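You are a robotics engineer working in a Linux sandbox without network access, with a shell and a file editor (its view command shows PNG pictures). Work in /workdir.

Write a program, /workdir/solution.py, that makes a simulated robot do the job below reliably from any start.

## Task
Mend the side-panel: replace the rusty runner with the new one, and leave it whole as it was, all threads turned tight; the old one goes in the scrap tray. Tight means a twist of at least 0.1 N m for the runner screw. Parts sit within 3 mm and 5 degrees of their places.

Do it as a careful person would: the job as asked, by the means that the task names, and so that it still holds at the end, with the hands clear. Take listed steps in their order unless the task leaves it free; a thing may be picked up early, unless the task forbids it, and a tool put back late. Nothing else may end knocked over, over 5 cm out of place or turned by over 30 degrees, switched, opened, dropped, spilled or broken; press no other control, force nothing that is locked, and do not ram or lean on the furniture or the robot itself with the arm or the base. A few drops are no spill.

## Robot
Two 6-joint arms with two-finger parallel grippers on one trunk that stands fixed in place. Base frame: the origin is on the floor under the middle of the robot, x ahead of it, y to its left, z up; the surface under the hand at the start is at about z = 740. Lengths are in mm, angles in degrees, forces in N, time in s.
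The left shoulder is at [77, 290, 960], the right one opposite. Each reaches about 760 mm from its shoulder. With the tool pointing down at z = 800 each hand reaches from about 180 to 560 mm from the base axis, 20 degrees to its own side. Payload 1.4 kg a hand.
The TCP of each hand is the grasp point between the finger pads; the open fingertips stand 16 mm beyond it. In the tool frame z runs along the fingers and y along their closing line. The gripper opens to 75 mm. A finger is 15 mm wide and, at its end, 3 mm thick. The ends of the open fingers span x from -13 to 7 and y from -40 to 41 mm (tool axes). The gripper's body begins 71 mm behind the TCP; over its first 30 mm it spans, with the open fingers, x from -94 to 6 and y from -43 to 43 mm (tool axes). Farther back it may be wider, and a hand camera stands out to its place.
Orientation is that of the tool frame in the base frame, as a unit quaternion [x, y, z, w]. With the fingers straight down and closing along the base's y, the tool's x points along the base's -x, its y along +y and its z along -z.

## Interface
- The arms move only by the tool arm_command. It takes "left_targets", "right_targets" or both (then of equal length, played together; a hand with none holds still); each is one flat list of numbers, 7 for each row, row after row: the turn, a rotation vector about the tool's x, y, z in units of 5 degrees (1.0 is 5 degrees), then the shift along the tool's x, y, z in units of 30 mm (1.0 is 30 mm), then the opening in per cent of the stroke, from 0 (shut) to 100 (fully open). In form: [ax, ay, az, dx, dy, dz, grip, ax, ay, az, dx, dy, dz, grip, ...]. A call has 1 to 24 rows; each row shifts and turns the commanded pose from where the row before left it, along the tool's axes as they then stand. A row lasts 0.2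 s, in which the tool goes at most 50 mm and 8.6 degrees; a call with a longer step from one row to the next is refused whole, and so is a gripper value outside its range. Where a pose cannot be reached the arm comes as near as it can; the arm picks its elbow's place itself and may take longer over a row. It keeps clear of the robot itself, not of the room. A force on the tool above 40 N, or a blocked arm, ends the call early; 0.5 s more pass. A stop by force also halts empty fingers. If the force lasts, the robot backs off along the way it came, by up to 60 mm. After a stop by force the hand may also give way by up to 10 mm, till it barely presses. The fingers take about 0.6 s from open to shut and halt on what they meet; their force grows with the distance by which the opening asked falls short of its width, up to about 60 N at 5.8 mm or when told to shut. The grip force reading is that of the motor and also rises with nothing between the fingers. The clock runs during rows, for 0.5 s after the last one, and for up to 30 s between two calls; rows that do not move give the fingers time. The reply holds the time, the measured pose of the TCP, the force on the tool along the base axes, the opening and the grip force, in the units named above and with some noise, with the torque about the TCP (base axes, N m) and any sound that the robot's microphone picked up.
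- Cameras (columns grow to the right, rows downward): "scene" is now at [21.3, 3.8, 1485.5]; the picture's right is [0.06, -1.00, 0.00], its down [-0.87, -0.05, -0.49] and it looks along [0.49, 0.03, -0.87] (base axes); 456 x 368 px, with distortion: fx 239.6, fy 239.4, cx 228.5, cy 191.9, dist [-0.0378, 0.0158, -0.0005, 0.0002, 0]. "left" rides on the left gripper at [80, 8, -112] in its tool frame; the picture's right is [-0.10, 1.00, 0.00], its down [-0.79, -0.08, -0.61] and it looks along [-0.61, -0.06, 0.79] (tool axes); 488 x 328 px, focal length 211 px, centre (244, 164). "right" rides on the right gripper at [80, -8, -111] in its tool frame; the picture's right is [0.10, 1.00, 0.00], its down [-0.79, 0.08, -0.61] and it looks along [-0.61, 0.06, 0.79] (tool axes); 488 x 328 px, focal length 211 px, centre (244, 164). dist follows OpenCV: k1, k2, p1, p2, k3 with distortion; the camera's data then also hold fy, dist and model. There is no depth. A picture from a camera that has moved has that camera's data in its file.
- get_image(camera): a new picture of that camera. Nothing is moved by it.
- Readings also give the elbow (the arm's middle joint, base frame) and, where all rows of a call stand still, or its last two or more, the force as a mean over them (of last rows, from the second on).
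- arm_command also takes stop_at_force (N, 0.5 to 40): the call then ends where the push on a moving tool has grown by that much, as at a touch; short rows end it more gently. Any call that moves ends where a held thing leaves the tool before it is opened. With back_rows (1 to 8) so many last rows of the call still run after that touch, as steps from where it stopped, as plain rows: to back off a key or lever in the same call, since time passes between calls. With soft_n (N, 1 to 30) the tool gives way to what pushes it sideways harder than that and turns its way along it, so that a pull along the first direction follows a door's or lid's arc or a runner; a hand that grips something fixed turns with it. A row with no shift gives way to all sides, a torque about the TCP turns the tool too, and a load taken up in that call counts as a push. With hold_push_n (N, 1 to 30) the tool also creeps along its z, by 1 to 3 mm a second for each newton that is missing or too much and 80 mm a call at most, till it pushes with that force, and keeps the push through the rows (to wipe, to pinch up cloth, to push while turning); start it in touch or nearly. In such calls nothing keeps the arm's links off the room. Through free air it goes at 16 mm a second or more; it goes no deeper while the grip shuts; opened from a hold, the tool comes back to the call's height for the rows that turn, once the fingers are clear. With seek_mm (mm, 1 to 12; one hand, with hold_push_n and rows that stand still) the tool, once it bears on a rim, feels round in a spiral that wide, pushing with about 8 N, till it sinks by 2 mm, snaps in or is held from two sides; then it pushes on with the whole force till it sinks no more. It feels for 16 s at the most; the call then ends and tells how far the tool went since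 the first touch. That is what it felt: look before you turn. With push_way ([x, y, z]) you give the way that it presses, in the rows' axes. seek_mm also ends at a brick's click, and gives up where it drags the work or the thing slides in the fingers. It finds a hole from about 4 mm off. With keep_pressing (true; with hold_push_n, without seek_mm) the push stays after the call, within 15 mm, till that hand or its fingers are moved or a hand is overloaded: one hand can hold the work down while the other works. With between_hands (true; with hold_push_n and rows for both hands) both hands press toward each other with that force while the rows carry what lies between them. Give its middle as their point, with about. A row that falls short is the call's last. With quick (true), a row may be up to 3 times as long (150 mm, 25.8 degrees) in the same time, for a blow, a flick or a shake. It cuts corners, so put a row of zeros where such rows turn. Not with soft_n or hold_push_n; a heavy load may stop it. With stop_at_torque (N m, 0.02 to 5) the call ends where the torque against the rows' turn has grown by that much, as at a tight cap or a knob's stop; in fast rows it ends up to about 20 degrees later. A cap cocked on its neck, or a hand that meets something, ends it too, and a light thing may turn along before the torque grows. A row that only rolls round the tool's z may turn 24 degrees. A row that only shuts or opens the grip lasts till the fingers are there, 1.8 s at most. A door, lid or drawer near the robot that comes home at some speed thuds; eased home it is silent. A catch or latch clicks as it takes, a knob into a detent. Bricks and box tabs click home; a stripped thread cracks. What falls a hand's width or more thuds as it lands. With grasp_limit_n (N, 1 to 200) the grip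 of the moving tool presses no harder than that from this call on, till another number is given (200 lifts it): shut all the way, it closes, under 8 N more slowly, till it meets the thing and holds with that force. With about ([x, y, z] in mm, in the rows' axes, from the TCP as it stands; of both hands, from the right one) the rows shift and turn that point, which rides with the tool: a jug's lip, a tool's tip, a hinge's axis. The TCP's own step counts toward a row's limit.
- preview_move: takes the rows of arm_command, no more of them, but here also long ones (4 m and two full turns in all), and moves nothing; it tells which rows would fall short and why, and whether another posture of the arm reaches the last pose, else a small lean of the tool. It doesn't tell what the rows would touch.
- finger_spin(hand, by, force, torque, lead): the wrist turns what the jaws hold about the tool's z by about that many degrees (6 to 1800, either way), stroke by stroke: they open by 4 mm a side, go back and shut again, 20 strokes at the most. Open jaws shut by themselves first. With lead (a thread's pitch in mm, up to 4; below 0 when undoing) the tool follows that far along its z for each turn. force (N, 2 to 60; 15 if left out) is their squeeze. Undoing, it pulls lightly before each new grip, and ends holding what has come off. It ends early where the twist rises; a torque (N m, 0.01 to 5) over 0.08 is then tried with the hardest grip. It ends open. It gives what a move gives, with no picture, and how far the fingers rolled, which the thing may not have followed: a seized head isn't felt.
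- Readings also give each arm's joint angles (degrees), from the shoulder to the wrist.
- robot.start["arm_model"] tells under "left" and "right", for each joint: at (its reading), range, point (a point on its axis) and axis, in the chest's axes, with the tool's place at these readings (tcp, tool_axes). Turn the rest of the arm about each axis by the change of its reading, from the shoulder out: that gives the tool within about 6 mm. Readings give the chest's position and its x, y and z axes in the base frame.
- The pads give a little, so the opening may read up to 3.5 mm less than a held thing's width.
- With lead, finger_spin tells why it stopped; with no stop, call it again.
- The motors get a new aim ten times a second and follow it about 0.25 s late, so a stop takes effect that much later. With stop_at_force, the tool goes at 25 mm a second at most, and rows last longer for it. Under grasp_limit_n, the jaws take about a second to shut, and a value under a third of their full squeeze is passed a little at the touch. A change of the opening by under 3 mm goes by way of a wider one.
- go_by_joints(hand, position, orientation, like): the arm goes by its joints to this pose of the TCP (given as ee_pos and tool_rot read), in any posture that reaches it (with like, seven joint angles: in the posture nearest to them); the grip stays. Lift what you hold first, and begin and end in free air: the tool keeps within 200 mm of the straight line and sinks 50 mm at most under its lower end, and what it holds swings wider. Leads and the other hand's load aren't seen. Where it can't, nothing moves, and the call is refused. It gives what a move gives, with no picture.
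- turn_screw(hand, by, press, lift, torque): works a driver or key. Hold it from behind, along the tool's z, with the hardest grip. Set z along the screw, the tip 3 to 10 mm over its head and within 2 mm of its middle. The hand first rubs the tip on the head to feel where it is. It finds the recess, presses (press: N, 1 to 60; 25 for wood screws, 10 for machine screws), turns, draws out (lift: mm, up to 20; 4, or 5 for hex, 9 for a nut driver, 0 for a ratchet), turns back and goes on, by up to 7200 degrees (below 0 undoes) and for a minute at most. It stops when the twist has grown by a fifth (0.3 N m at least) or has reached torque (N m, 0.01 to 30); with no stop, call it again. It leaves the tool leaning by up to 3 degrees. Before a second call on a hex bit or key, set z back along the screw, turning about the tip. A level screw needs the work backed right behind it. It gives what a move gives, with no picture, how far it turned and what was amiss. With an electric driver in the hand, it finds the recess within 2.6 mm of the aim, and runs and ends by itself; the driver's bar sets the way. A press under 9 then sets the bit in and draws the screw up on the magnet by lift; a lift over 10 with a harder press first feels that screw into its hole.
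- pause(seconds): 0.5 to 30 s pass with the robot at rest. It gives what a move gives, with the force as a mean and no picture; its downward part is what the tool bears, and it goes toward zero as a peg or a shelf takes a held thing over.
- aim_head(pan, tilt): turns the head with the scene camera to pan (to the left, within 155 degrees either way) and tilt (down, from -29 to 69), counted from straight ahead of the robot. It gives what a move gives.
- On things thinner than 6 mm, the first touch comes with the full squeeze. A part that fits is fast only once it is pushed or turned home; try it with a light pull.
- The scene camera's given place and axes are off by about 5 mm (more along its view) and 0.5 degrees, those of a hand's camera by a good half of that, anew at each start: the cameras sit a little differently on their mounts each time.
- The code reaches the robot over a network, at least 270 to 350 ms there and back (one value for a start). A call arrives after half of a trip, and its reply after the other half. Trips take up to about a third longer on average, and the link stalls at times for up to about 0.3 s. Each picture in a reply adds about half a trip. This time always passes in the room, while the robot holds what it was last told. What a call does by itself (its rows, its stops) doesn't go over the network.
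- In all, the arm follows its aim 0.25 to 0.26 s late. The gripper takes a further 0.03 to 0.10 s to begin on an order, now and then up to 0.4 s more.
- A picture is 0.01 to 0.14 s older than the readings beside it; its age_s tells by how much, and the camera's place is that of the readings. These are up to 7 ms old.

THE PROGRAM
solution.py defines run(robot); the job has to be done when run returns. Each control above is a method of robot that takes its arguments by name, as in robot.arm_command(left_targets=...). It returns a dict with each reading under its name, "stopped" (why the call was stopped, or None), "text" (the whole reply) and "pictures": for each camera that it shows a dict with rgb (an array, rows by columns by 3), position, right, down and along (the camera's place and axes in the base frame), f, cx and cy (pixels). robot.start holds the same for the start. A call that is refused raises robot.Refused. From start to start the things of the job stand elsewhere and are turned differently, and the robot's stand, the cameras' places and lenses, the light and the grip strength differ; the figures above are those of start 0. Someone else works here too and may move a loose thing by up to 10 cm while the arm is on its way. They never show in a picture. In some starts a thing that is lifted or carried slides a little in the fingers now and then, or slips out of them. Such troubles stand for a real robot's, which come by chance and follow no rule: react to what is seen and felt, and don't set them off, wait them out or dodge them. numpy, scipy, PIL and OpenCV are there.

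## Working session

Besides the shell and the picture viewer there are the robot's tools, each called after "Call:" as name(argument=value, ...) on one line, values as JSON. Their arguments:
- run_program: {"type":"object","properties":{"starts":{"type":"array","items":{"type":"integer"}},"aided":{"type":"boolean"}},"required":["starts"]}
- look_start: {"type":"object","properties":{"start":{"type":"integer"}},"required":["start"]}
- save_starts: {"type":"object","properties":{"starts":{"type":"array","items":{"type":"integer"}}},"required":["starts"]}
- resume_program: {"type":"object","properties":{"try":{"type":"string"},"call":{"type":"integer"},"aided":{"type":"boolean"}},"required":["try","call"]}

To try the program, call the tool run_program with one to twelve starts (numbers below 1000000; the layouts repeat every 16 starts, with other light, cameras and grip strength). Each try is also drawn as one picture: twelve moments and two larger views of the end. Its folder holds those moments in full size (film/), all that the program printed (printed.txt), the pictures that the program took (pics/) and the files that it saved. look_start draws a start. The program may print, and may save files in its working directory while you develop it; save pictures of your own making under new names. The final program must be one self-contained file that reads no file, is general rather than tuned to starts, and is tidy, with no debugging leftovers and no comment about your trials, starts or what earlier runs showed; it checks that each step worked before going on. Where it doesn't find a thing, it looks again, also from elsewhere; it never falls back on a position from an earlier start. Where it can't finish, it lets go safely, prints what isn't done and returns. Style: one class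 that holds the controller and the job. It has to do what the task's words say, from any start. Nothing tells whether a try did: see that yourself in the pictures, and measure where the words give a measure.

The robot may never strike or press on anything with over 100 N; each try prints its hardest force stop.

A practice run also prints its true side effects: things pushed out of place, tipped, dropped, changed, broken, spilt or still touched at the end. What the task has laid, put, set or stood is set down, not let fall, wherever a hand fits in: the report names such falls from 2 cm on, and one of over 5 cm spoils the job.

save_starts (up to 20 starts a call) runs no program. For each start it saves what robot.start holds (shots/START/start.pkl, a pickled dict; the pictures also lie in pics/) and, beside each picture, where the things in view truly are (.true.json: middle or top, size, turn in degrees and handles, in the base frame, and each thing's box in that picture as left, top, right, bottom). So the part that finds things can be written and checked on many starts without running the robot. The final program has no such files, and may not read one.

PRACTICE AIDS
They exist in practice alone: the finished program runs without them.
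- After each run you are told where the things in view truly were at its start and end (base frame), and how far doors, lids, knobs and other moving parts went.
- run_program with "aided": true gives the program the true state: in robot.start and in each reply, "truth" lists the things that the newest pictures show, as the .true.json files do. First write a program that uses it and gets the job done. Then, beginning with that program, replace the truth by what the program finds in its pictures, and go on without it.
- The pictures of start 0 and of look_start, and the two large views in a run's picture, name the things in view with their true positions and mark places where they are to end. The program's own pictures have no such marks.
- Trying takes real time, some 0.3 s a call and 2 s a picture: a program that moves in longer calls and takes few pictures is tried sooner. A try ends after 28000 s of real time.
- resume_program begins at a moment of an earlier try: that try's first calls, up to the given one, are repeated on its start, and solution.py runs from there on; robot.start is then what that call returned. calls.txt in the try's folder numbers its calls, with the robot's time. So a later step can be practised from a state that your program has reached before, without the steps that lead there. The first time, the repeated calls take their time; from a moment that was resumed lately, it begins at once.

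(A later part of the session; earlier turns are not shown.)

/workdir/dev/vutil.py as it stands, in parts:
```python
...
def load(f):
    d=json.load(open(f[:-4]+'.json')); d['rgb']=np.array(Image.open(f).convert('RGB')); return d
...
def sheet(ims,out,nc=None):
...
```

```bash
cd /workdir; ls; wc -l src/*.py dev/*.py; cat src/a_head.py src/b_arm.py
```

```text
dev
pics
runs
shots
solution.py
src
start0
tools
view
  128 src/a_head.py
  147 src/b_arm.py
  165 src/c_vision.py
   49 src/d_move.py
   13 dev/an1.py
    7 dev/an10.py
   10 dev/an2.py
   37 dev/an3.py
   22 dev/an4.py
    9 dev/an5.py
   38 dev/an6.py
    8 dev/an7.py
   24 dev/an8.py
   29 dev/an9.py
   49 dev/base.py
   27 dev/base2.py
   50 dev/cal.py
   22 dev/e1.py
   22 dev/e10.py
   18 dev/e11.py
   14 dev/e12.py
    9 dev/e13.py
   17 dev/e2.py
   15 dev/e3.py
    9 dev/e4.py
   20 dev/e5.py
    9 dev/e6.py
   14 dev/e7.py
   26 dev/e8.py
   23 dev/e9.py
   38 dev/kin.py
   11 dev/reach.py
   15 dev/rect.py
   23 dev/replay.py
   33 dev/tail.py
  110 dev/track.py
   20 dev/vutil.py
   11 dev/vw.py
 1291 total
"""Mend the side-panel: swap its rusty runner for the new one.

The screws are turned with the fingertips and wait in the screw stand meanwhile.
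Places are given in the jig's frame (origin on the table under the panel's middle,
y along the panel); the hand cameras keep each arm's model true to that frame.
"""
import cv2
import numpy as np
from scipy.spatial.transform import Rotation

HANDS = ("left", "right")
JOINTS = [0, 1, 3, 4, 5, 6]
PLAY = np.array([0.12, 0.12, 0.15, 0.22, 0.25, 0.3])     # degrees
DRIFT = 0.006
TABLE_Z = 740.0
BOARD = 27.3                    # heights over the table
FLOOR = BOARD + 1.3
STAND = 19.3
SEAT = np.array([-25.0, 0.0, BOARD])
SCREW_YS = (-85.0, 10.0, 105.0)
STAND_HOLES = [(-35.0, 224.9), (0.0, 224.9), (35.0, 224.9)]

# Looks: log brightness and log red-to-blue, counted from the table's.
TABLE, PINE, OAK, RAIL = (0, 0), (0.45, 0.35), (0.15, 0.75), (0.35, 0.55)
RUST, STEEL, BLACK, PAINT = (-0.45, 0.65), (0.3, -0.12), (-0.9, 0), (-0.55, 0.1)
SHINE, RED, PINK = (0.4, -0.05), (-0.2, 0.9), (0.1, 0.65)


def frame(rot=None, pos=(0, 0, 0)):
    pose = np.eye(4)
    pose[:3, :3], pose[:3, 3] = np.eye(3) if rot is None else rot, pos
    return pose


def spin(degrees):
    """Rotation matrix of a rotation vector in degrees."""
    return cv2.Rodrigues(np.radians(np.asarray(degrees, float)))[0]


def flat(x, y, z=0.0, yaw=0.0):
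    return frame(spin([0, 0, yaw]), (x, y, z))


def nudge(step):
    """Pose of a shift in mm and a rotation vector in degrees; apart() undoes it."""
    return frame(spin(step[3:]), step[:3])


def apart(pose):
    return np.r_[pose[:3, 3], Rotation.from_matrix(pose[:3, :3]).as_rotvec(degrees=True)]


def inv(pose):
    return frame(pose[:3, :3].T, -pose[:3, :3].T @ pose[:3, 3])


def carry(pose, points):
    return np.asarray(points, float) @ pose[:3, :3].T + pose[:3, 3]


def wrap(degrees):
    return (degrees + 180) % 360 - 180


def yaw_of(pose):
    return np.degrees(np.arctan2(pose[1, 0], pose[0, 0]))


def pointing(azimuth, lean):
    """Tool axes with the fingers down, leaning toward the azimuth, the camera behind them."""
    return spin([0, 0, azimuth]) @ spin([0, -lean, 0]) @ np.diag([-1.0, 1.0, -1.0])


def box(x0, x1, y0, y1, z0, z1, look, at=(0, 0, 0)):
    return np.r_[np.minimum((x0, y0, z0), (x1, y1, z1)) + at,
                 np.maximum((x0, y0, z0), (x1, y1, z1)) + at, look]


def jig_boxes():
    boxes = [box(-85, 85, -172, 172, 1, 8.8, PINE), box(-63, 63, -150, 150, 8.8, BOARD, OAK),
             box(33, 63, -150, 150, BOARD, 42, RAIL), box(-61.8, 61.8, 206.7, 243.1, 1, STAND, RAIL),
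             box(-36.5, -13.5, -138.7, -129.3, BOARD, BOARD + 0.1, PAINT)]
    for end in (-1, 1):
        boxes.append(box(-85, 85, 150 * end, 172 * end, 8.8, 20.2, PINE))
        boxes += [box(63 * s, 85 * s, 110 * end, 150 * end, 8.8, 20.2, PINE) for s in (-1, 1)]
    return boxes


def runner_boxes(look, at=(0, 0, 0)):
    """A runner about the middle of its underside, with its stop toward -y."""
    boxes = [box(-22.1, 22.1, -125, 125, 0, 1.3, look, at), box(-13.4, 13.4, -123.4, -108.4, 1.3, 10, BLACK, at)]
    boxes += [box(-2.1, 2.1, y - half, y + half, 1.3, 1.4, PAINT, at) for y, half in ((55, 7.1), (-22, 3.6), (-50, 7.1))]
    for side in (-1, 1):
        boxes.append(box(20.8 * side, 22.1 * side, -125, 125, 1.3, 10.8, look, at))
        boxes.append(box(17.5 * side, 20.8 * side, 28, 96, 8.7, 9.6, SHINE, at))
    return boxes


def shape(boxes, rings=(), ground=TABLE):
    """Points along the edges of boxes and of level rings (x, y, z, radius, contrast inward)."""
    boxes, rows = np.array(boxes), []
    for low, high in zip(boxes[:, :3], boxes[:, 3:6]):
        for axis in range(3):
            length = high[axis] - low[axis]
            if length < 4:
                continue
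            count = max(2, int(length / 5))
            for first in (low, high):
                for second in (low, high) if high[2] - low[2] > 0.5 else (high,):
                    points = np.zeros((count, 8))
                    points[:, axis] = low[axis] + length * (np.arange(count) + 0.75) / (count + 0.5)
                    one, other = [k for k in range(3) if k != axis]
                    points[:, one], points[:, other], points[:, 3 + axis] = first[one], second[other], 1
                    rows.append(points)
    for x, y, z, radius, *contrast in rings:
        for angle in np.arange(10) * np.pi / 5:
            c, s = np.cos(angle), np.sin(angle)
            rows.append([[x + radius * c, y + radius * s, z, -s, c, 0, *contrast]])
    rows = np.concatenate(rows)
    rows = rows[np.unique(rows[:, :6].round(1), axis=0, return_index=True)[1]]
    return {"boxes": boxes, "points": rows[:, :3], "along": rows[:, 3:6], "contrast": rows[:, 6:], "ground": ground}


class Failed(Exception):
    """A step did not work and cannot be made good."""


class Mender:
    def __init__(self, robot):
        self.robot = robot
        self.now = dict(robot.start)
        self.random = np.random.default_rng(1)
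        self.chain = {hand: self.read_chain(robot.start["arm_model"][hand]) for hand in HANDS}
        self.aim = {hand: self.reading(hand) for hand in HANDS}
        self.grip = {hand: self.gap(hand) for hand in HANDS}
        # Estimated: the jig's place, and each arm's joint offsets, joint play, overall bias and camera mount.
        names = ("offset", "play", "bias", "mount")
        self.part = {hand: {name: slice(4 + 24 * k + 6 * n, 10 + 24 * k + 6 * n) for n, name in enumerate(names)}
                     for k, hand in enumerate(HANDS)}
        arm = np.r_[1.0, 1.3, 1.0, 3.5, 1.8, 1.8, PLAY, 14, 8, 8, 0.7, 1.3, 1.0, 2.5, 2.5, 2.5, 0.4, 0.3, 0.3]
        self.state, self.spread = np.zeros(52), np.diag(np.r_[6.0, 6.0, 1.0, 0.5, arm, arm] ** 2)
        self.seen_at = {hand: self.joints(hand) for hand in HANDS}
        self.mount = {}
        self.on_panel = runner_boxes(RUST, SEAT)
        self.heads = {(SEAT[0], y): FLOOR + 2.7 for y in SCREW_YS}

    # ------------------------------------------------------------------ the arms' models

    def read_chain(self, model):
        chest = frame(np.array(self.now["chest axes"], float).T, self.now["chest position"])
        axes = np.array(model["axis"], float)[JOINTS] @ chest[:3, :3].T
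        tool = frame(Rotation.from_matrix(np.array(model["tool_axes"]).T).as_matrix(), model["tcp"])
        return {"at": np.array(model["at"])[JOINTS], "range": np.array(model["range"])[JOINTS], "tool": chest @ tool,
                "point": carry(chest, model["point"])[JOINTS], "axis": axes / np.linalg.norm(axes, axis=1)[:, None]}

    def forward(self, hand, angles):
        """The tool's pose in the base frame, and its shift and turn for a degree of each joint."""
        chain, pose, points, axes = self.chain[hand], np.eye(4), [], []
        for point, axis, angle in zip(chain["point"], chain["axis"], angles - chain["at"]):
            points.append(carry(pose, point))
            axes.append(pose[:3, :3] @ axis)
            turn = spin(axis * angle)
            pose = pose @ frame(turn, point - turn @ point)
        pose = pose @ chain["tool"]
        return pose, np.c_[np.radians(np.cross(axes, pose[:3, 3] - points)), axes].T

    def inverse(self, hand, pose, angles):
        """Joint angles for a pose in the base frame, and by how many mm they miss it."""
        low, high = self.chain[hand]["range"].T
        weight = np.array([1, 1, 1, 3.5, 3.5, 3.5])
        for _ in range(40):
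            here, rates = self.forward(hand, angles)
            miss = weight * np.r_[pose[:3, 3] - here[:3, 3], apart(pose @ inv(here))[3:]]
            rates = weight[:, None] * rates
            change = np.linalg.solve(rates.T @ rates + 0.03 * np.eye(6), rates.T @ miss)
            moved = np.clip(angles + change * min(1, 25 / (np.abs(change).max() + 1e-9)), low - 8, high + 8)
            if np.abs(moved - angles).max() < 0.002:
                break
            angles = moved
        return angles, np.linalg.norm(miss)

    def reading(self, hand):
        return frame(Rotation.from_quat(self.now[hand + "_tool_rot"]).as_matrix(), self.now[hand + "_ee_pos"])

    def joints(self, hand):
        return self.inverse(hand, self.reading(hand), np.array(self.now[hand + "_joint angles"])[JOINTS])[0]

    def gap(self, hand):
        return self.now[hand + "_finger_gap"]

    def jig(self, state):
        return flat(state[0], state[1], TABLE_Z + state[2], state[3])

    def slack(self, hand, state):
        return state[self.part[hand]["offset"]] + state[self.part[hand]["play"]]

    def tool_at(self, hand, angles, state):
        """Where the tool truly is, in the jig's frame, when the joints read these angles."""
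        pose, bias = self.forward(hand, angles + self.slack(hand, state))[0], state[self.part[hand]["bias"]]
        return inv(self.jig(state)) @ frame(spin(bias[3:]) @ pose[:3, :3], pose[:3, 3] + bias[:3])

    def angles_for(self, hand, pose, angles):
        """What the joints read when the tool truly has this pose in the jig's frame, and the miss in mm."""
        pose, bias = self.jig(self.state) @ pose, self.state[self.part[hand]["bias"]]
        slack = self.slack(hand, self.state)
        angles, miss = self.inverse(hand, frame(spin(-bias[3:]) @ pose[:3, :3], pose[:3, 3] - bias[:3]), angles + slack)
        return angles - slack, miss

    def tool(self, hand):
        return self.tool_at(hand, self.joints(hand), self.state)

    def lens(self, hand, state):
        """The hand camera's pose in the tool's frame."""
        return self.mount[hand] @ nudge(state[self.part[hand]["mount"]])

    def age(self, hand):
        """The farther an arm has moved since its last picture, the less that picture tells."""
        angles, part = self.joints(hand), self.part[hand]
        way = np.abs(angles - self.seen_at[hand])
        self.seen_at[hand] = angles
        keep = np.ones(len(self.state))
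        keep[part["play"]] = np.exp(-0.05 - way / 2 - way.max() / 30)
        self.state *= keep
        self.spread *= np.outer(keep, keep)
        self.spread[part["play"], part["play"]] += np.diag(PLAY ** 2 * (1 - keep[part["play"]] ** 2))
        self.spread[part["offset"], part["offset"]] += np.eye(6) * DRIFT ** 2 * way.max()

    def expect(self, predict):
        """A pose that follows from the state, and its nudge for a unit of each of the state's parts."""
        pose = predict(self.state)
        units = 1e-3 * np.eye(len(self.state))
        return pose, 1e3 * np.array([apart(predict(self.state + unit) @ inv(pose)) for unit in units]).T

    def learn(self, predict, rates, pose, spread):
        """Takes in that the predicted pose is this one, now known within this spread."""
        before = rates @ self.spread @ rates.T
        gain = self.spread @ rates.T @ np.linalg.inv(before)
        for _ in range(4):
            self.state = self.state + gain @ apart(pose @ inv(predict(self.state)))
        self.spread = self.spread - gain @ (before - spread) @ gain.T
        self.spread = (self.spread + self.spread.T) / 2

    def fixture(self):
        """The jig, the stand and the panel with what is on them now."""
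        rings = [(x, y, z, 5.3, 0.3, -0.5) for (x, y), z in self.heads.items()]
        rings += [(x, y, STAND, 2.6, -1, -0.3) for x, y in STAND_HOLES if (x, y) not in self.heads]
        return shape(jig_boxes() + self.on_panel, rings)

    def take_in(self, hand, picture, held=()):
        """Corrects the arm's model by the jig's edges in a hand's picture; tells how many of them fit."""
        view = self.prepare(picture)
        self.mount.setdefault(hand, inv(self.reading(hand)) @ view["given"])
        self.age(hand)
        angles, to_lens = self.joints(hand), inv(self.lens(hand, self.state))
        view = self.masked(view, [carry(to_lens, solid) for solid in self.hand_solids(self.gap(hand)) + list(held)])

        def predict(state):
            return self.tool_at(hand, angles, state) @ self.lens(hand, state)

        camera, rates = self.expect(predict)
        body, play, known = self.fixture(), self.part[hand]["play"], self.spread
        for widen in (0, 0.7, 2):
            self.spread = known.copy()
            self.spread[play, play] += widen ** 2 * np.eye(6)
            step, after, good, shown = self.fit(view, body, camera, rates @ self.spread @ rates.T)
            view["found"] = good > 25 and good > 0.42 * shown
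            if view["found"]:
                self.learn(predict, rates, nudge(step) @ camera, after)
                break
        else:
            self.spread = known
        view["camera"], view["score"] = predict(self.state), (good, shown, widen)
        view["step"] = (nudge(step) @ camera @ to_lens)[:3, 3] - (camera @ to_lens)[:3, 3]
        return view
```

```bash
cd /workdir; cat src/c_vision.py src/d_move.py
```

```text
    # ------------------------------------------------------------------ pictures

    @staticmethod
    def project(view, camera, points):
        seen = (np.asarray(points, float) - camera[:3, 3]) @ camera[:3, :3]
        return seen[..., :2] / np.maximum(seen[..., 2:], 1) * view["f"] + view["centre"]

    @staticmethod
    def sample(image, pixels):
        pixels = np.float32(pixels - 0.5)
        return cv2.remap(image, pixels[..., 0], pixels[..., 1], cv2.INTER_LINEAR)

    @staticmethod
    def slopes(view, blur):
        """Slopes of brightness and warmth, scaled so that a step reads about its height."""
        if blur not in view["slopes"]:
            free = np.float32(~view["mask"])[..., None]
            looks = cv2.GaussianBlur(view["looks"] * free, (0, 0), blur)
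            looks /= cv2.GaussianBlur(free, (0, 0), blur)[..., None] + 1e-4
            both = [cv2.Sobel(looks, cv2.CV_32F, k, 1 - k, ksize=1) for k in (1, 0)]
            inner = cv2.erode(free, np.ones((3, 3)), borderValue=0)[..., None]
            view["slopes"][blur] = np.dstack(both) * inner * np.float32(1.25 * np.hypot(blur, 0.9))
        return view["slopes"][blur]

    @staticmethod
    def cast(body, eye, targets):
        """Where rays first meet a body (1 is at the target), and how it looks there."""
        rays = targets - eye + 1e-9
        low, high = ((body["boxes"][:, None, k:k + 3] - eye) / rays for k in (0, 3))
        enter = np.minimum(low, high)
        reach = np.where((enter.max(2) < np.maximum(low, high).min(2)) & (enter.max(2) > 0), enter.max(2), np.inf)
        first, each = reach.argmin(0), np.arange(len(rays))
        looks = body["boxes"][first, 6:] - np.outer(enter[first, each].argmax(1) < 2, (0.45, 0))
        reach = reach[first, each]
        return reach, np.where(np.isfinite(reach)[:, None], looks, body["ground"])

    def edges(self, view, body, camera):
        """The edge points that should show, their normals in the picture and their contrast."""
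        eye, points, along = camera[:3, 3], body["points"], body["along"]
        depth = (points - eye) @ camera[:3, 2]
        across = np.cross(along, points - eye)
        across *= (1.2 * depth / view["f"] / np.linalg.norm(across, axis=1))[:, None]
        contrast = self.cast(body, eye, points + across)[1] - self.cast(body, eye, points - across)[1]
        contrast = np.where(body["contrast"].any(1)[:, None], body["contrast"], contrast)
        size = np.linalg.norm(contrast, axis=1)
        keep = (size > 0.2) & (depth > 30) & ((1 - self.cast(body, eye, points)[0]) * depth < 0.3)
        points, along, across = points[keep], along[keep], across[keep]
        pixels = self.project(view, camera, points)
        normals = (self.project(view, camera, points + along) - pixels) @ [[0, 1], [-1, 0]]
        normals *= np.sign(((self.project(view, camera, points + across) - pixels) * normals).sum(1))[:, None]
        normals /= np.linalg.norm(normals, axis=1)[:, None] + 1e-9
        return points, normals, contrast[keep] / size[keep, None]

    @staticmethod
    def strength(slopes, normals, contrast):
        """From 0 to 1: how well the slopes agree with an edge of this direction and contrast."""
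        dx, dy = (slopes[..., k] * contrast[..., 0] + slopes[..., k + 1] * contrast[..., 1] for k in (0, 2))
        step = dx * normals[..., 0] + dy * normals[..., 1]
        return step, np.maximum(step - np.abs(dx * normals[..., 1] - dy * normals[..., 0]), 0)

    def pixel_rates(self, view, camera, points, normals):
        """Pixels that each edge point moves along its normal for each unit of a nudge of the camera."""
        seen = (points - camera[:3, 3]) @ camera[:3, :3]
        depth = seen[:, 2:]
        rate = np.c_[normals / depth, -(normals * seen[:, :2]).sum(1)[:, None] / depth ** 2] @ camera[:3, :3].T
        return -view["f"] * np.c_[rate, np.radians(np.cross(points, rate))]

    def in_sight(self, view, pixels):
        return self.sample(view["clear"], pixels[None])[0] > 0.99

    def search(self, view, body, camera, spread, count=500):
        """Coarse to fine random search for the nudges of the camera under which the body fits best."""
        points, normals, contrast = self.edges(view, body, camera)
        values, axes = np.linalg.eigh(spread)
        root = axes * np.sqrt(np.maximum(values, 0))
        near = np.all(np.abs(self.project(view, camera, points) - view["centre"]) < view["centre"] + 20, axis=1)
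        if near.sum() < 20:
            return [np.zeros(6)]
        pick = self.random.permutation(np.flatnonzero(near))[:300]
        points, normals, contrast = points[pick], normals[pick], contrast[pick]
        width = np.sqrt(((self.pixel_rates(view, camera, points, normals) @ root) ** 2).sum(1).mean())
        best, scale = np.zeros((1, 6)), 1.4
        while True:
            tries = np.r_[best, best[self.random.integers(len(best), size=count)]
                          + scale * self.random.normal(size=(count, 6))]
            steps = tries @ root.T
            turns = Rotation.from_rotvec(steps[:, 3:], degrees=True).as_matrix()
            pixels = self.project(view, camera, (points - steps[:, None, :3]) @ turns)
            blur = 2.0 ** np.clip(round(np.log2(width * scale / 3)), 0, 3)
            fit = self.strength(self.sample(self.slopes(view, blur), pixels), normals, contrast)[1]
            score = (fit / (fit + 0.15)).sum(1) - 0.5 * (tries ** 2).sum(1)
            best = tries[np.argsort(-score)[:25]]
            if width * scale < 1.2:
                return best[[0, 3, 12]] @ root.T
            scale *= 0.68

    def refine(self, view, body, camera, spread, step):
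        """Draws the edges onto the picture: the nudge, its spread, and the points that fit and show."""
        slopes, know = self.slopes(view, 0.7), np.linalg.inv(spread + 1e-6 * np.eye(6))
        for reach in (3.5, 2.5, 2, 1.5, 1.5):
            moved = nudge(step) @ camera
            points, normals, contrast = self.edges(view, body, moved)
            pixels = self.project(view, moved, points)
            shown = self.in_sight(view, pixels) if len(points) else np.zeros(0, bool)
            if shown.sum() < 15:
                return step, spread, 0.0, 1
            points, normals, contrast, pixels = (a[shown] for a in (points, normals, contrast, pixels))
            offsets, each = np.arange(-reach - 1, reach + 1.1, 0.5), np.arange(len(points))
            rise, fit = self.strength(self.sample(slopes, pixels[:, None] + offsets[:, None] * normals[:, None]),
                                      normals[:, None], contrast[:, None])
            peak = (rise[:, 2:-2] >= rise[:, 1:-3]) & (rise[:, 2:-2] > rise[:, 3:-1])
            fit = peak * (fit / (fit + 0.08))[:, 2:-2]
            at = (fit * np.exp(-(offsets[2:-2] / reach) ** 2)).argmax(1)
            around = at[:, None] + np.arange(5)
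            hump = np.maximum(rise[each[:, None], around] - 0.6 * rise[each, at + 2][:, None], 0) + 1e-9
            miss, fit = (hump * offsets[around]).sum(1) / hump.sum(1), fit[each, at]
            rates, change = self.pixel_rates(view, moved, points, normals), np.zeros(6)
            for _ in range(4):
                left = miss - rates @ change
                weight = 1.5 * fit ** 2 / (1 + (left / (0.3 * reach + 0.2)) ** 2) ** 2
                sure = rates.T @ (rates * weight[:, None]) + know
                change = np.linalg.solve(sure, rates.T @ (weight * miss) - know @ step)
            step = apart(nudge(change) @ nudge(step))
        return step, np.linalg.inv(sure), (fit * np.exp(-(left / 0.9) ** 2)).sum(), len(points)

    def fit(self, view, body, camera, spread):
        """Fits a body, from a camera pose in the body's frame that is known within this spread."""
        fits = [self.refine(view, body, camera, spread, step) for step in self.search(view, body, camera, spread)]
        return max(fits, key=lambda found: found[2])

    def prepare(self, picture):
        rgb = picture["rgb"]
        if "dist" in picture:
            lens = np.array([[picture["f"], 0, picture["cx"] - 0.5], [0, picture["fy"], picture["cy"] - 0.5], [0, 0, 1]])
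            plain = lens.copy()
            plain[1, 1] = picture["f"]
            rgb = cv2.undistort(rgb, lens, np.asarray(picture["dist"], float), None, plain)
        colour = np.float32(rgb) + 25
        axes = Rotation.from_matrix(np.array([picture[k] for k in ("right", "down", "along")], float).T)
        view = {"rgb": rgb, "f": picture["f"], "centre": np.array([picture["cx"], picture["cy"]]),
                "looks": np.dstack([np.log(colour.mean(2)), np.log(colour[..., 0] / colour[..., 2])]),
                "given": frame(axes.as_matrix(), picture["position"])}
        return self.masked(view, [])

    def masked(self, view, solids, margin=4):
        """The view less the outlines of these solids, each a set of corners in the camera's frame."""
        mask = np.uint8(view.get("mask", np.zeros(view["rgb"].shape[:2])))
        for corners in solids:
            outline = cv2.convexHull(np.int32(self.project(view, np.eye(4), corners)))
            cv2.fillConvexPoly(mask, outline, 1)
            cv2.polylines(mask, [outline], True, 1, 2 * margin + 1)
        clear = cv2.erode(np.float32(mask == 0), np.ones((7, 7)), borderValue=0)
        return {**view, "mask": mask > 0, "clear": clear, "slopes": {}}

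    @staticmethod
    def hand_solids(gap):
        """The fingers and the gripper's body, in the tool's frame."""
        def slab(x0, x1, inner, thick, z, side):
            return [(x, side * y, z) for x in (x0, x1) for y in (inner, inner + thick)]
        solids = [slab(-75, 8, -52, 104, -60, 1) + slab(-75, 8, -52, 104, -100, 1)]
        for side in (-1, 1):
            middle = slab(-28, 9, gap / 2, 9, -12, side)
            solids += [slab(-5, 7, gap / 2, 3, 17, side) + middle, middle + slab(-80, 11, gap / 2, 25, -58, side)]
        return solids

    # ------------------------------------------------------------------ moving

    def call(self, name, **arguments):
        reply = getattr(self.robot, name)(**arguments)
        self.now.update(reply)
        return reply

    def look(self, hand, held=()):
        return self.take_in(hand, self.call("get_image", camera=hand)["pictures"][hand], held)

    def send(self, hand, path, **options):
        """Plays one row for each (pose as read, opening in mm); longer steps are split. Tells why it stopped."""
        rows, aim, scale = [], self.aim[hand], 3 if options.get("quick") else 1
        for pose, gap in path:
            step = apart(inv(aim) @ pose)
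            count = int(np.ceil(max(np.linalg.norm(step[:3]) / 48, np.linalg.norm(step[3:]) / 8.4, 1e-3) / scale))
            for k in range(count):
                shift = spin(-step[3:] * k / count) @ step[:3] / count
                rows.append([*step[3:] / count / 5, *shift / 30, min(100.0, gap / 0.75)])
            aim = pose
        self.aim[hand], self.grip[hand] = path[-1]
        for first in range(0, len(rows), 24):
            numbers = [float(number) for row in rows[first:first + 24] for number in row]
            stopped = self.call("arm_command", **{hand + "_targets": numbers}, **options)["stopped"]
            if stopped:
                self.aim[hand] = self.reading(hand)
                return stopped
        return None

    def as_read(self, hand, poses):
        """What the readings will be at each of these poses in the jig's frame."""
        angles, read = self.joints(hand), []
        for pose in poses:
            angles = self.angles_for(hand, pose, angles)[0]
            read.append(self.forward(hand, angles)[0])
        return read

    def follow(self, hand, poses, gap=None, **options):
        gaps = np.broadcast_to(self.grip[hand] if gap is None else gap, len(poses))
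        return self.send(hand, list(zip(self.as_read(hand, poses), gaps)), **options)

    def squeeze(self, hand, gap):
        return self.send(hand, [(self.aim[hand], gap)])

    @staticmethod
    def placed(rot, point, at):
        """The tool's pose with these axes that brings its own point to a place."""
        return frame(rot, np.asarray(at, float) - rot @ point)
```

```bash
cd /workdir; cat dev/mk.sh dev/tail.py dev/e13.py dev/replay.py dev/vutil.py dev/vw.py
```

```text
#!/bin/bash
cd /workdir; cat src/[a-x]_*.py dev/tail.py dev/$1.py > solution.py; python3 -c "import ast;ast.parse(open('/workdir/solution.py').read())"

import pickle, time
np.set_printoptions(precision=2,suppress=True,linewidth=200)
class Dev(Mender):
    def __init__(s,robot):
        s.log=[('start',robot.start)]; s.out=open('out.txt','w'); s.n=0; s.truth={}; s.views=[]; s.t0=time.time()
        Mender.__init__(s,robot); s.note(robot.start)
    def note(s,r):
        for t in r.get('truth') or []:
            if 'centre' in t: s.truth[t['name']]=t
    def call(s,name,**k):
        s.n+=1; r=Mender.call(s,name,**k); s.log.append((name,r)); s.note(r)
        if r.get('stopped'): s.say('STOPPED',r['stopped'])
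        return r
    def say(s,*a): print(f"#{s.n} t={s.now['time_s']:.0f}",*a,file=s.out,flush=True)
    def take_in(s,h,*a,**k):
        v=Mender.take_in(s,h,*a,**k); s.views.append(dict(n=s.n,hand=h,camera=v['camera'],tool=s.tool(h),score=v['score'],rgb=v['rgb'],gap=s.gap(h)))
        if s.loud or not v['found'] or v['score'][2]: s.say('look',h[0],'%.0f/%d w%g'%v['score'],v['found'],v['step'].round(1))
        return v
    loud=False
    def screws(s): return [(t['centre'],t['yaw'],t['tilt'],t['foot_top_z']) for t in s.now.get('truth',[]) if t['name']=='runner screw']
    def keep(s):
        "snapshot of the controller for a resumed run"
        pickle.dump({k:v for k,v in s.__dict__.items() if k not in('robot','log','out','views','now','t0')},open(f'keep{s.n}.pkl','wb'))
    def load(s,f): s.__dict__.update(pickle.load(open('/workdir/runs/'+f,'rb')))
    def ft(s,h): return np.array(s.now[h+'_ft_force']),np.array(s.now[h+'_wrist_torque'])
def run(robot):
    m=Dev(robot)
    try: job(m)
    finally: pickle.dump(m.log,open('log.pkl','wb')); pickle.dump(m.views,open('views.pkl','wb')); print('real s',round(time.time()-m.t0))
def setup(m):
    m.state[:2]=m.truth['oak side-panel']['centre'][:2]
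    for h in HANDS: m.take_in(h,m.robot.start['pictures'][h])
def job(m):
    setup(m)
    for h,s in(('left',1),('right',-1)): m.send(h,[(frame(pointing(s*25,10),[230,s*420,960]),75)])
    m.call('get_image',camera='scene'); m.look('left'); m.look('right')
    J=inv(m.jig(m.state)); r=m.truth['runner']; t=m.truth['scrap tray']
    az=wrap(r['yaw']); az=az if abs(az)<100 else wrap(az+180); ln=30 if r['centre'][0]>550 else 15
    for z in(130,60):
        m.follow('right',[frame(pointing(az,ln),carry(J,[*r['centre'][:2],740+z]))]); m.look('right')
    m.follow('left',[frame(pointing(t['yaw'],20),carry(J,[*t['centre'][:2],740+110]))]); m.look('left')
import sys,time; sys.path.insert(0,'/workdir/dev')
from vutil import *
import glob
exec(''.join(open(f).read() for f in sorted(glob.glob('/workdir/src/[a-x]_*.py'))))
class Fake:
    def __init__(s,st): s.start=st
def draw(m,view,body,cam,k=2):
    im=cv2.resize(view['rgb'],None,fx=k,fy=k,interpolation=cv2.INTER_CUBIC); P,n,c=m.edges(view,body,cam); uv=m.project(view,cam,P)
    if len(P):
      for u in np.int32(uv[m.in_sight(view,uv)]*k): im[u[1],u[0]]=(0,255,0)
    return im
def replay(run,pxy,show=True):
    log=pickle.load(open(f'/workdir/runs/{run}/log.pkl','rb')); m=Mender(Fake(log[0][1])); m.state[:2]=np.array(pxy)+[4,-5]; V=[]
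    for name,r in log:
        m.now.update(r)
        for h,d in (r.get('pictures') or {}).items():
            if h=='scene': continue
            t=time.time(); v=m.take_in(h,d); v['hand']=h; v['body']=m.fixture(); v['tool']=m.tool(h); v['gap']=m.gap(h); v['q']=m.joints(h); V.append(v)
            if show: print(len(V)-1,h[0],m.tool(h)[:3,3].round(0),'%.0f/%d w%g'%v['score'],v['found'],'step',v['step'].round(1),'q',m.joints(h).round().astype(int),'slack',m.slack(h,m.state),'mount',m.state[m.part[h]['mount']][:3].round(1),m.state[:4].round(1),'%.1fs'%(time.time()-t))
    return m,V
if __name__=='__main__':
    m,V=replay('004_start0',(440,-20))
    sheet([draw(m,v,v['body'],v['camera'],1)[:230] for v in V],'/workdir/view/a.png')
import numpy as np, cv2, json, pickle, glob
from PIL import Image
from scipy.spatial.transform import Rotation as Rot
np.set_printoptions(precision=2,suppress=True,linewidth=200)
def load(f):
    d=json.load(open(f[:-4]+'.json')); d['rgb']=np.array(Image.open(f).convert('RGB')); return d
def campose(d):
    R=np.array([d['right'],d['down'],d['along']],float).T; u,_,vt=np.linalg.svd(R)
    return np.array(d['position'],float),u@vt
def proj(d,P,pose=None):
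    c,R=pose or campose(d); X=(np.asarray(P,float)-c)@R
    return X[...,:2]/X[...,2:]*d['f']+[d['cx'],d['cy']]
def sheet(ims,out,nc=None):
    w=max(i.shape[1] for i in ims);h=max(i.shape[0] for i in ims)
    nc=nc or max(1,min(len(ims),2000//w)); nr=-(-len(ims)//nc)
    W=np.zeros((h*nr,w*nc,3),np.uint8)
    for k,i in enumerate(ims):
        if i.ndim==2: i=np.dstack([i]*3)
        W[h*(k//nc):h*(k//nc)+i.shape[0],w*(k%nc):w*(k%nc)+i.shape[1]]=i
    Image.fromarray(W).save(out)
import sys; sys.path.insert(0,'/workdir/dev')
from vutil import *
# vw.py run scale halfw halfh n1 n2 ... : crops about the fingertips of the views taken at these calls (a:b = range)
V=pickle.load(open(f'/workdir/runs/{sys.argv[1]}/views.pkl','rb')); k=float(sys.argv[2]); w,h=int(sys.argv[3]),int(sys.argv[4]); ims=[]
for a in sys.argv[5:]:
    lo,hi=(a.split(':')+[a])[:2]
    for v in V:
        if int(lo)<=v['n']<=int(hi):
            im=v['rgb'][max(0,136-h):136+h,max(0,244-w):244+w]; im=cv2.resize(im,None,fx=k,fy=k,interpolation=cv2.INTER_CUBIC)
            cv2.putText(im,f"{v['n']}{v['hand'][0]}",(3,14),0,.5,(0,255,0),1); ims.append(im)
sheet(ims,'/workdir/view/a.png')
```

```bash
cd /workdir; cat dev/e9.py dev/e10.py dev/e11.py dev/e12.py; ls runs; ls runs/015_start18 runs/015_start18/pics; ls shots shots/0
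```

```text
TIP=np.array([2,0,16.])
def up(P,z): return flat(0,0,z)@P
def drop(m,h,P,gap=None,extra=0):
    Q=frame(P[:3,:3],P[:3,3]-m.lag)
    m.follow(h,[up(Q,z) for z in(15,28,28,18,9,-extra)],gap)
def about(P,S,deg,dz=0): return flat(*S[:2],dz,deg)@flat(*-S[:2])@P
def job(m):
    setup(m); h='right'; m.lag=np.array([3,1.5,6.])
    m.send('left',[(frame(pointing(0,20),[300,330,930]),75)])
    S=np.array([-25,-85,FLOOR]); az0=28; ln=14; half=60
    for dz,da,l in((110,0,15),(40,60,15),(30,0,25),(30,-60,15)):
        m.follow(h,[m.placed(pointing(az0+da,l),TIP,S+[0,0,dz])],20); m.look(h)
    R=pointing(az0-half,ln)
    for i in range(2):
        drop(m,h,m.placed(R,TIP,S+[0,0,14])); m.look(h); e=carry(m.tool(h),TIP)-S-[0,0,14]; m.lag+=e; m.say('hover',e,m.lag)
    for k in range(7):
        drop(m,h,m.placed(R,TIP,S),20,5); m.look(h); e=carry(m.tool(h),TIP)-S; m.lag[:2]+=.7*e[:2]; m.say('land',e,*m.ft(h))
        m.squeeze(h,0); m.look(h); m.say('grip',carry(inv(m.tool(h)),S+[0,0,2]),m.gap(h),m.now[h+'_grasp_force'],m.screws()[-1:])
        P=m.tool(h); m.keep()
        m.follow(h,[about(P,S,a,-3) for a in np.arange(1,16)*2*half/15]); m.look(h)
        m.say('turned',carry(inv(m.tool(h)),S+[0,0,2]),round(yaw_of(m.tool(h)@inv(P)),1),m.gap(h),*m.ft(h),m.screws()[-1:])
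        m.squeeze(h,20); P=m.tool(h)
        m.follow(h,[up(P,8),up(P,16)]+[about(P,S,-a,20) for a in np.arange(1,16)*2*half/15])
TIP=np.array([2,0,16.])
def up(P,z): return flat(0,0,z)@P
def drop(m,h,P,gap=None,extra=0):
    Q=frame(P[:3,:3],P[:3,3]-m.lag)
    m.follow(h,[up(Q,z) for z in(15,28,28,18,9,-extra)],gap)
def about(P,S,deg,dz=0): return flat(*S[:2],dz,deg)@flat(*-S[:2])@P
def job(m):
    m.load('011_start0/keep65.pkl'); h='right'; S=np.array([-25,-85,FLOOR]); az0=28; ln=14; half=85
    P=m.tool(h); m.follow(h,[about(P,S,a,-3) for a in np.linspace(0,145,19)[1:]]); m.look(h)
    fix=np.zeros(3); first=True
    for k in range(17):
        A=m.placed(pointing(az0-half,ln),TIP,S+[0,0,-2]); n=9 if k<9 else 7
        out=[about(A,S,a) for a in np.linspace(0,2*half,n+1)]
        back=[flat(*fix*i/n)@p for i,p in enumerate(out[::-1])][1:]
        path=([] if first else out[1:]+[out[-1]]); gaps=[0]*len(path)
        path+=[out[-1]]+back+[back[-1]]*2; gaps+=[20]*(n+2)+[0]; first=False
        m.follow(h,path,gaps,quick=True)
        if k%4==0: m.look(h)
        e=carry(m.tool(h),TIP)-S; fix[:2]-=.6*e[:2]; m.keep()
        m.say(e,fix,m.gap(h),m.ft(h)[0],m.screws()[-1:],m.now.get('sound',''))
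        if m.gap(h)<5: break
    m.look(h)
TIP=np.array([2,0,16.])
def up(P,z): return flat(0,0,z)@P
def drop(m,h,P,gap=None,extra=0):
    Q=frame(P[:3,:3],P[:3,3]-m.lag)
    m.follow(h,[up(Q,z) for z in(15,28,28,18,9,-extra)],gap)
def about(P,S,deg,dz=0): return flat(*S[:2],dz,deg)@flat(*-S[:2])@P
def job(m):
    m.load('012_start0/keep89.pkl'); h='right'; S=np.array([-25,-85,FLOOR]); P=m.tool(h)
    def rep(t): m.say(t,carry(m.tool(h),TIP),round(yaw_of(m.tool(h)@inv(P)),1),m.gap(h),*m.ft(h),m.screws()[-1:],[l for l in m.now['text'].splitlines() if 'ound' in l])
    for a in range(0,90,15):
        m.follow(h,[about(P,S,a+d,-3) for d in(8,15)]); rep('turn')
    P=m.tool(h); m.look(h); scr=carry(inv(m.tool(h)),[-25,-85,24]); m.say('tip in tool',scr)
    for z in(4,8,12,16,24,34):
        m.follow(h,[up(P,z)]); rep('lift')
    m.look(h); m.keep()
    m.follow(h,[m.placed(pointing(55,20),scr,[-25,30,70])]); m.look(h); rep('mid')
    H=np.array([-35,224.9,STAND]); R=pointing(58,34); m.say(m.angles_for(h,m.placed(R,scr,H),m.joints(h)))
    m.follow(h,[m.placed(R,scr,H+[0,0,50])]); m.look(h); rep('stand'); m.keep()
TIP=np.array([2,0,16.])
def up(P,z): return flat(0,0,z)@P
def drop(m,h,P,gap=None,extra=0):
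    Q=frame(P[:3,:3],P[:3,3]-m.lag)
    m.follow(h,[up(Q,z) for z in(15,28,28,18,9,-extra)],gap)
def about(P,S,deg,dz=0): return flat(*S[:2],dz,deg)@flat(*-S[:2])@P
def job(m):
    m.load('013_start0/keep103.pkl'); h='right'; S=np.array([-25,-85,FLOOR]); R=m.tool(h)[:3,:3]; scr=np.array([4.94,0.66,23.75]); m.heads.pop((-25.,-85.))
    for i in range(2):
        drop(m,h,m.placed(R,scr,S+[0,0,6])); m.look(h); e=carry(m.tool(h),scr)-S-[0,0,6]; m.lag+=e; m.say('hover',e,m.lag)
    for k,o in enumerate([(0,0),(1,0),(0,1),(-1,0),(0,-1),(2,0),(0,2),(-2,0),(0,-2),(3,0),(0,3),(0,0),(.7,.7),(-.7,-.7)]):
        drop(m,h,m.placed(R,scr,S+[*o,0]),0,8); m.look(h); e=carry(m.tool(h),scr)-S
        m.say(o,e,m.ft(h)[0],m.gap(h),m.screws()[-1:]); m.keep()
        if m.gap(h)<5: break
002_start1
003_start1
004_start0
005_start0
006_start0
006_start2
007_start0
008_start0
009_start0
009_start1
009_start2
010_start0
011_start0
012_start0
013_start0
014_start0
015_start18
015_start20
015_start22
015_start23
015_start24
015_start25
015_start26
015_start29
015_start30
015_start31
runs/015_start18:
calls.txt
film
film.png
log.pkl
out.txt
pics
printed.txt
solution.py
views.pkl

runs/015_start18/pics:
000_left.json
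000_left.png
000_right.json
000_right.png
000_scene.json
000_scene.png
004_scene.json
004_scene.png
005_left.json
005_left.png
006_right.json
006_right.png
008_right.json
008_right.png
011_right.json
011_right.png
013_left.json
013_left.png
shots:
0
1
10
11
12
13
14
15
2
3
4
5
6
7
8
9

shots/0:
pics
start.pkl
```

```bash
cd /workdir; cat > dev/v1.py <<'E'
import sys; sys.path.insert(0,'/workdir/dev')
from vutil import *
ims=[]
for r in sorted(glob.glob('/workdir/runs/015_start*')):
    log=pickle.load(open(r+'/log.pkl','rb'))
    for n,x in log[1:]:
        if 'scene' in (x.get('pictures') or {}):
            ims.append(x['pictures']['scene']['rgb']); break
sheet(ims[:8],'/workdir/view/a.png',4)
E
python3 dev/v1.py
```

```text
(no output)
```

View /workdir/view/a.png

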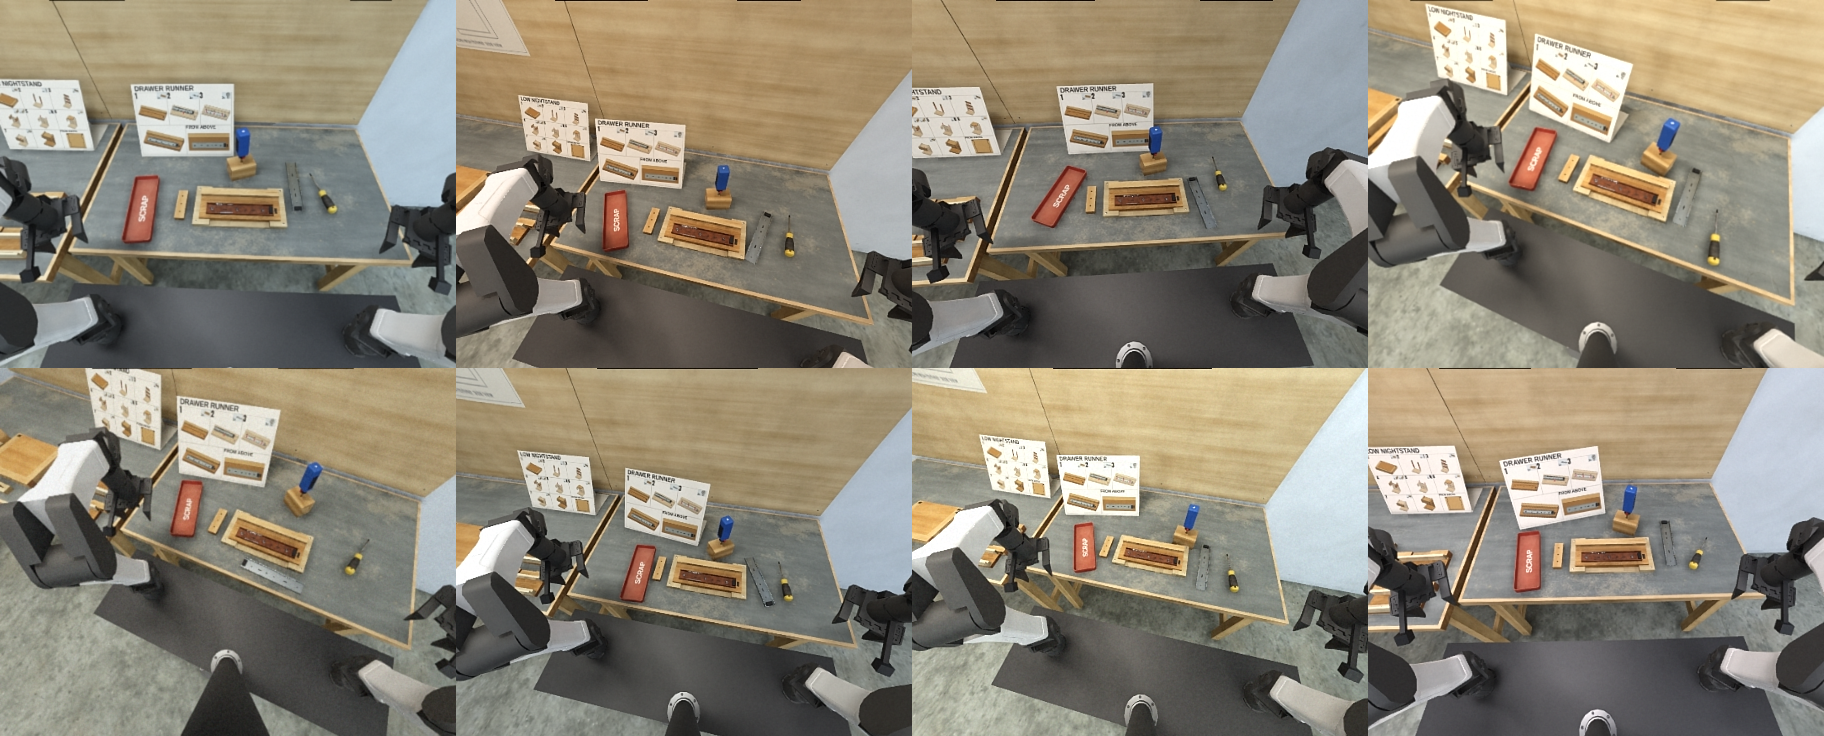

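```bash
cd /workdir; cat > dev/v2.py <<'E'
import sys; sys.path.insert(0,'/workdir/dev')
from vutil import *
ims=[]
for r in sorted(glob.glob('/workdir/runs/015_start*'))[0:8:2]:
    V=pickle.load(open(r+'/views.pkl','rb'))
    ims+=[v['rgb'] for v in V[3:7]]
sheet(ims,'/workdir/view/a.png',4)
E
python3 dev/v2.py; cat runs/015_start18/out.txt; cat runs/015_start18/printed.txt | head -30; cat shots/0/pics/000_scene.true.json | head -c 2500
```

```text
#7 t=10 look r 0/1 w2 False [-1.9 -1.7 -3. ]
real s 25
{"time_s": 0.0, "things": [{"name": "runner", "centre": [450.0, -258.0, 746.0], "size": [250.0, 45.0, 13.0], "yaw": 176.0, "tilt": 0, "foot_top_z": [740.0, 753.0], "box": [302, 186, 317, 225]}, {"name": "runner screw", "centre": [415.0, 85.0, 765.0], "size": [11.0, 11.0, 15.0], "yaw": -90.0, "tilt": 0, "foot_top_z": [758.0, 773.0]}, {"name": "runner screw", "centre": [415.0, -10.0, 765.0], "size": [11.0, 11.0, 15.0], "yaw": -90.0, "tilt": 0, "foot_top_z": [758.0, 773.0]}, {"name": "runner screw", "centre": [415.0, -105.0, 765.0], "size": [11.0, 11.0, 15.0], "yaw": -90.0, "tilt": 0, "foot_top_z": [758.0, 773.0]}, {"name": "rusty runner", "centre": [415.0, -20.0, 773.0], "size": [250.0, 45.0, 13.0], "yaw": -90.0, "tilt": 0, "foot_top_z": [767.0, 780.0], "box": [205, 184, 279, 201]}, {"name": "scrap tray", "top": [433.0, 336.0, 744.0], "size": [284.0, 94.0], "yaw": 6.0}, {"name": "oak side-panel", "centre": [440.0, -20.0, 766.0], "size": [300.0, 126.0, 34.0], "yaw": -90.0, "tilt": 0, "foot_top_z": [749.0, 783.0], "box": [197, 168, 287, 207]}, {"name": "scrap tray", "centre": [433.0, 336.0, 754.0], "size": [290.0, 100.0, 28.0], "yaw": 6.0, "tilt": 0, "foot_top_z": [740.0, 768.0], "box": [121, 152, 156, 226]}, {"name": "electric cross screwdriver", "centre": [591.0, -21.0, 899.0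], "size": [42.0, 42.0, 134.0], "yaw": -111.0, "tilt": 0, "foot_top_z": [832.0, 966.0], "box": [238, 108, 256, 144]}, {"name": "cross screwdriver", "centre": [394.0, -402.0, 755.0], "size": [204.0, 34.0, 31.0], "yaw": -34.0, "tilt": 0, "foot_top_z": [740.0, 771.0], "handles": [[347.0, -371.0, 755.0]], "box": [337, 187, 363, 230]}, {"name": "tool block", "centre": [590.0, -21.0, 775.0], "size": [105.0, 70.0, 70.0], "yaw": -111.0, "tilt": 0, "foot_top_z": [740.0, 810.0], "box": [228, 135, 261, 169]}]}
```

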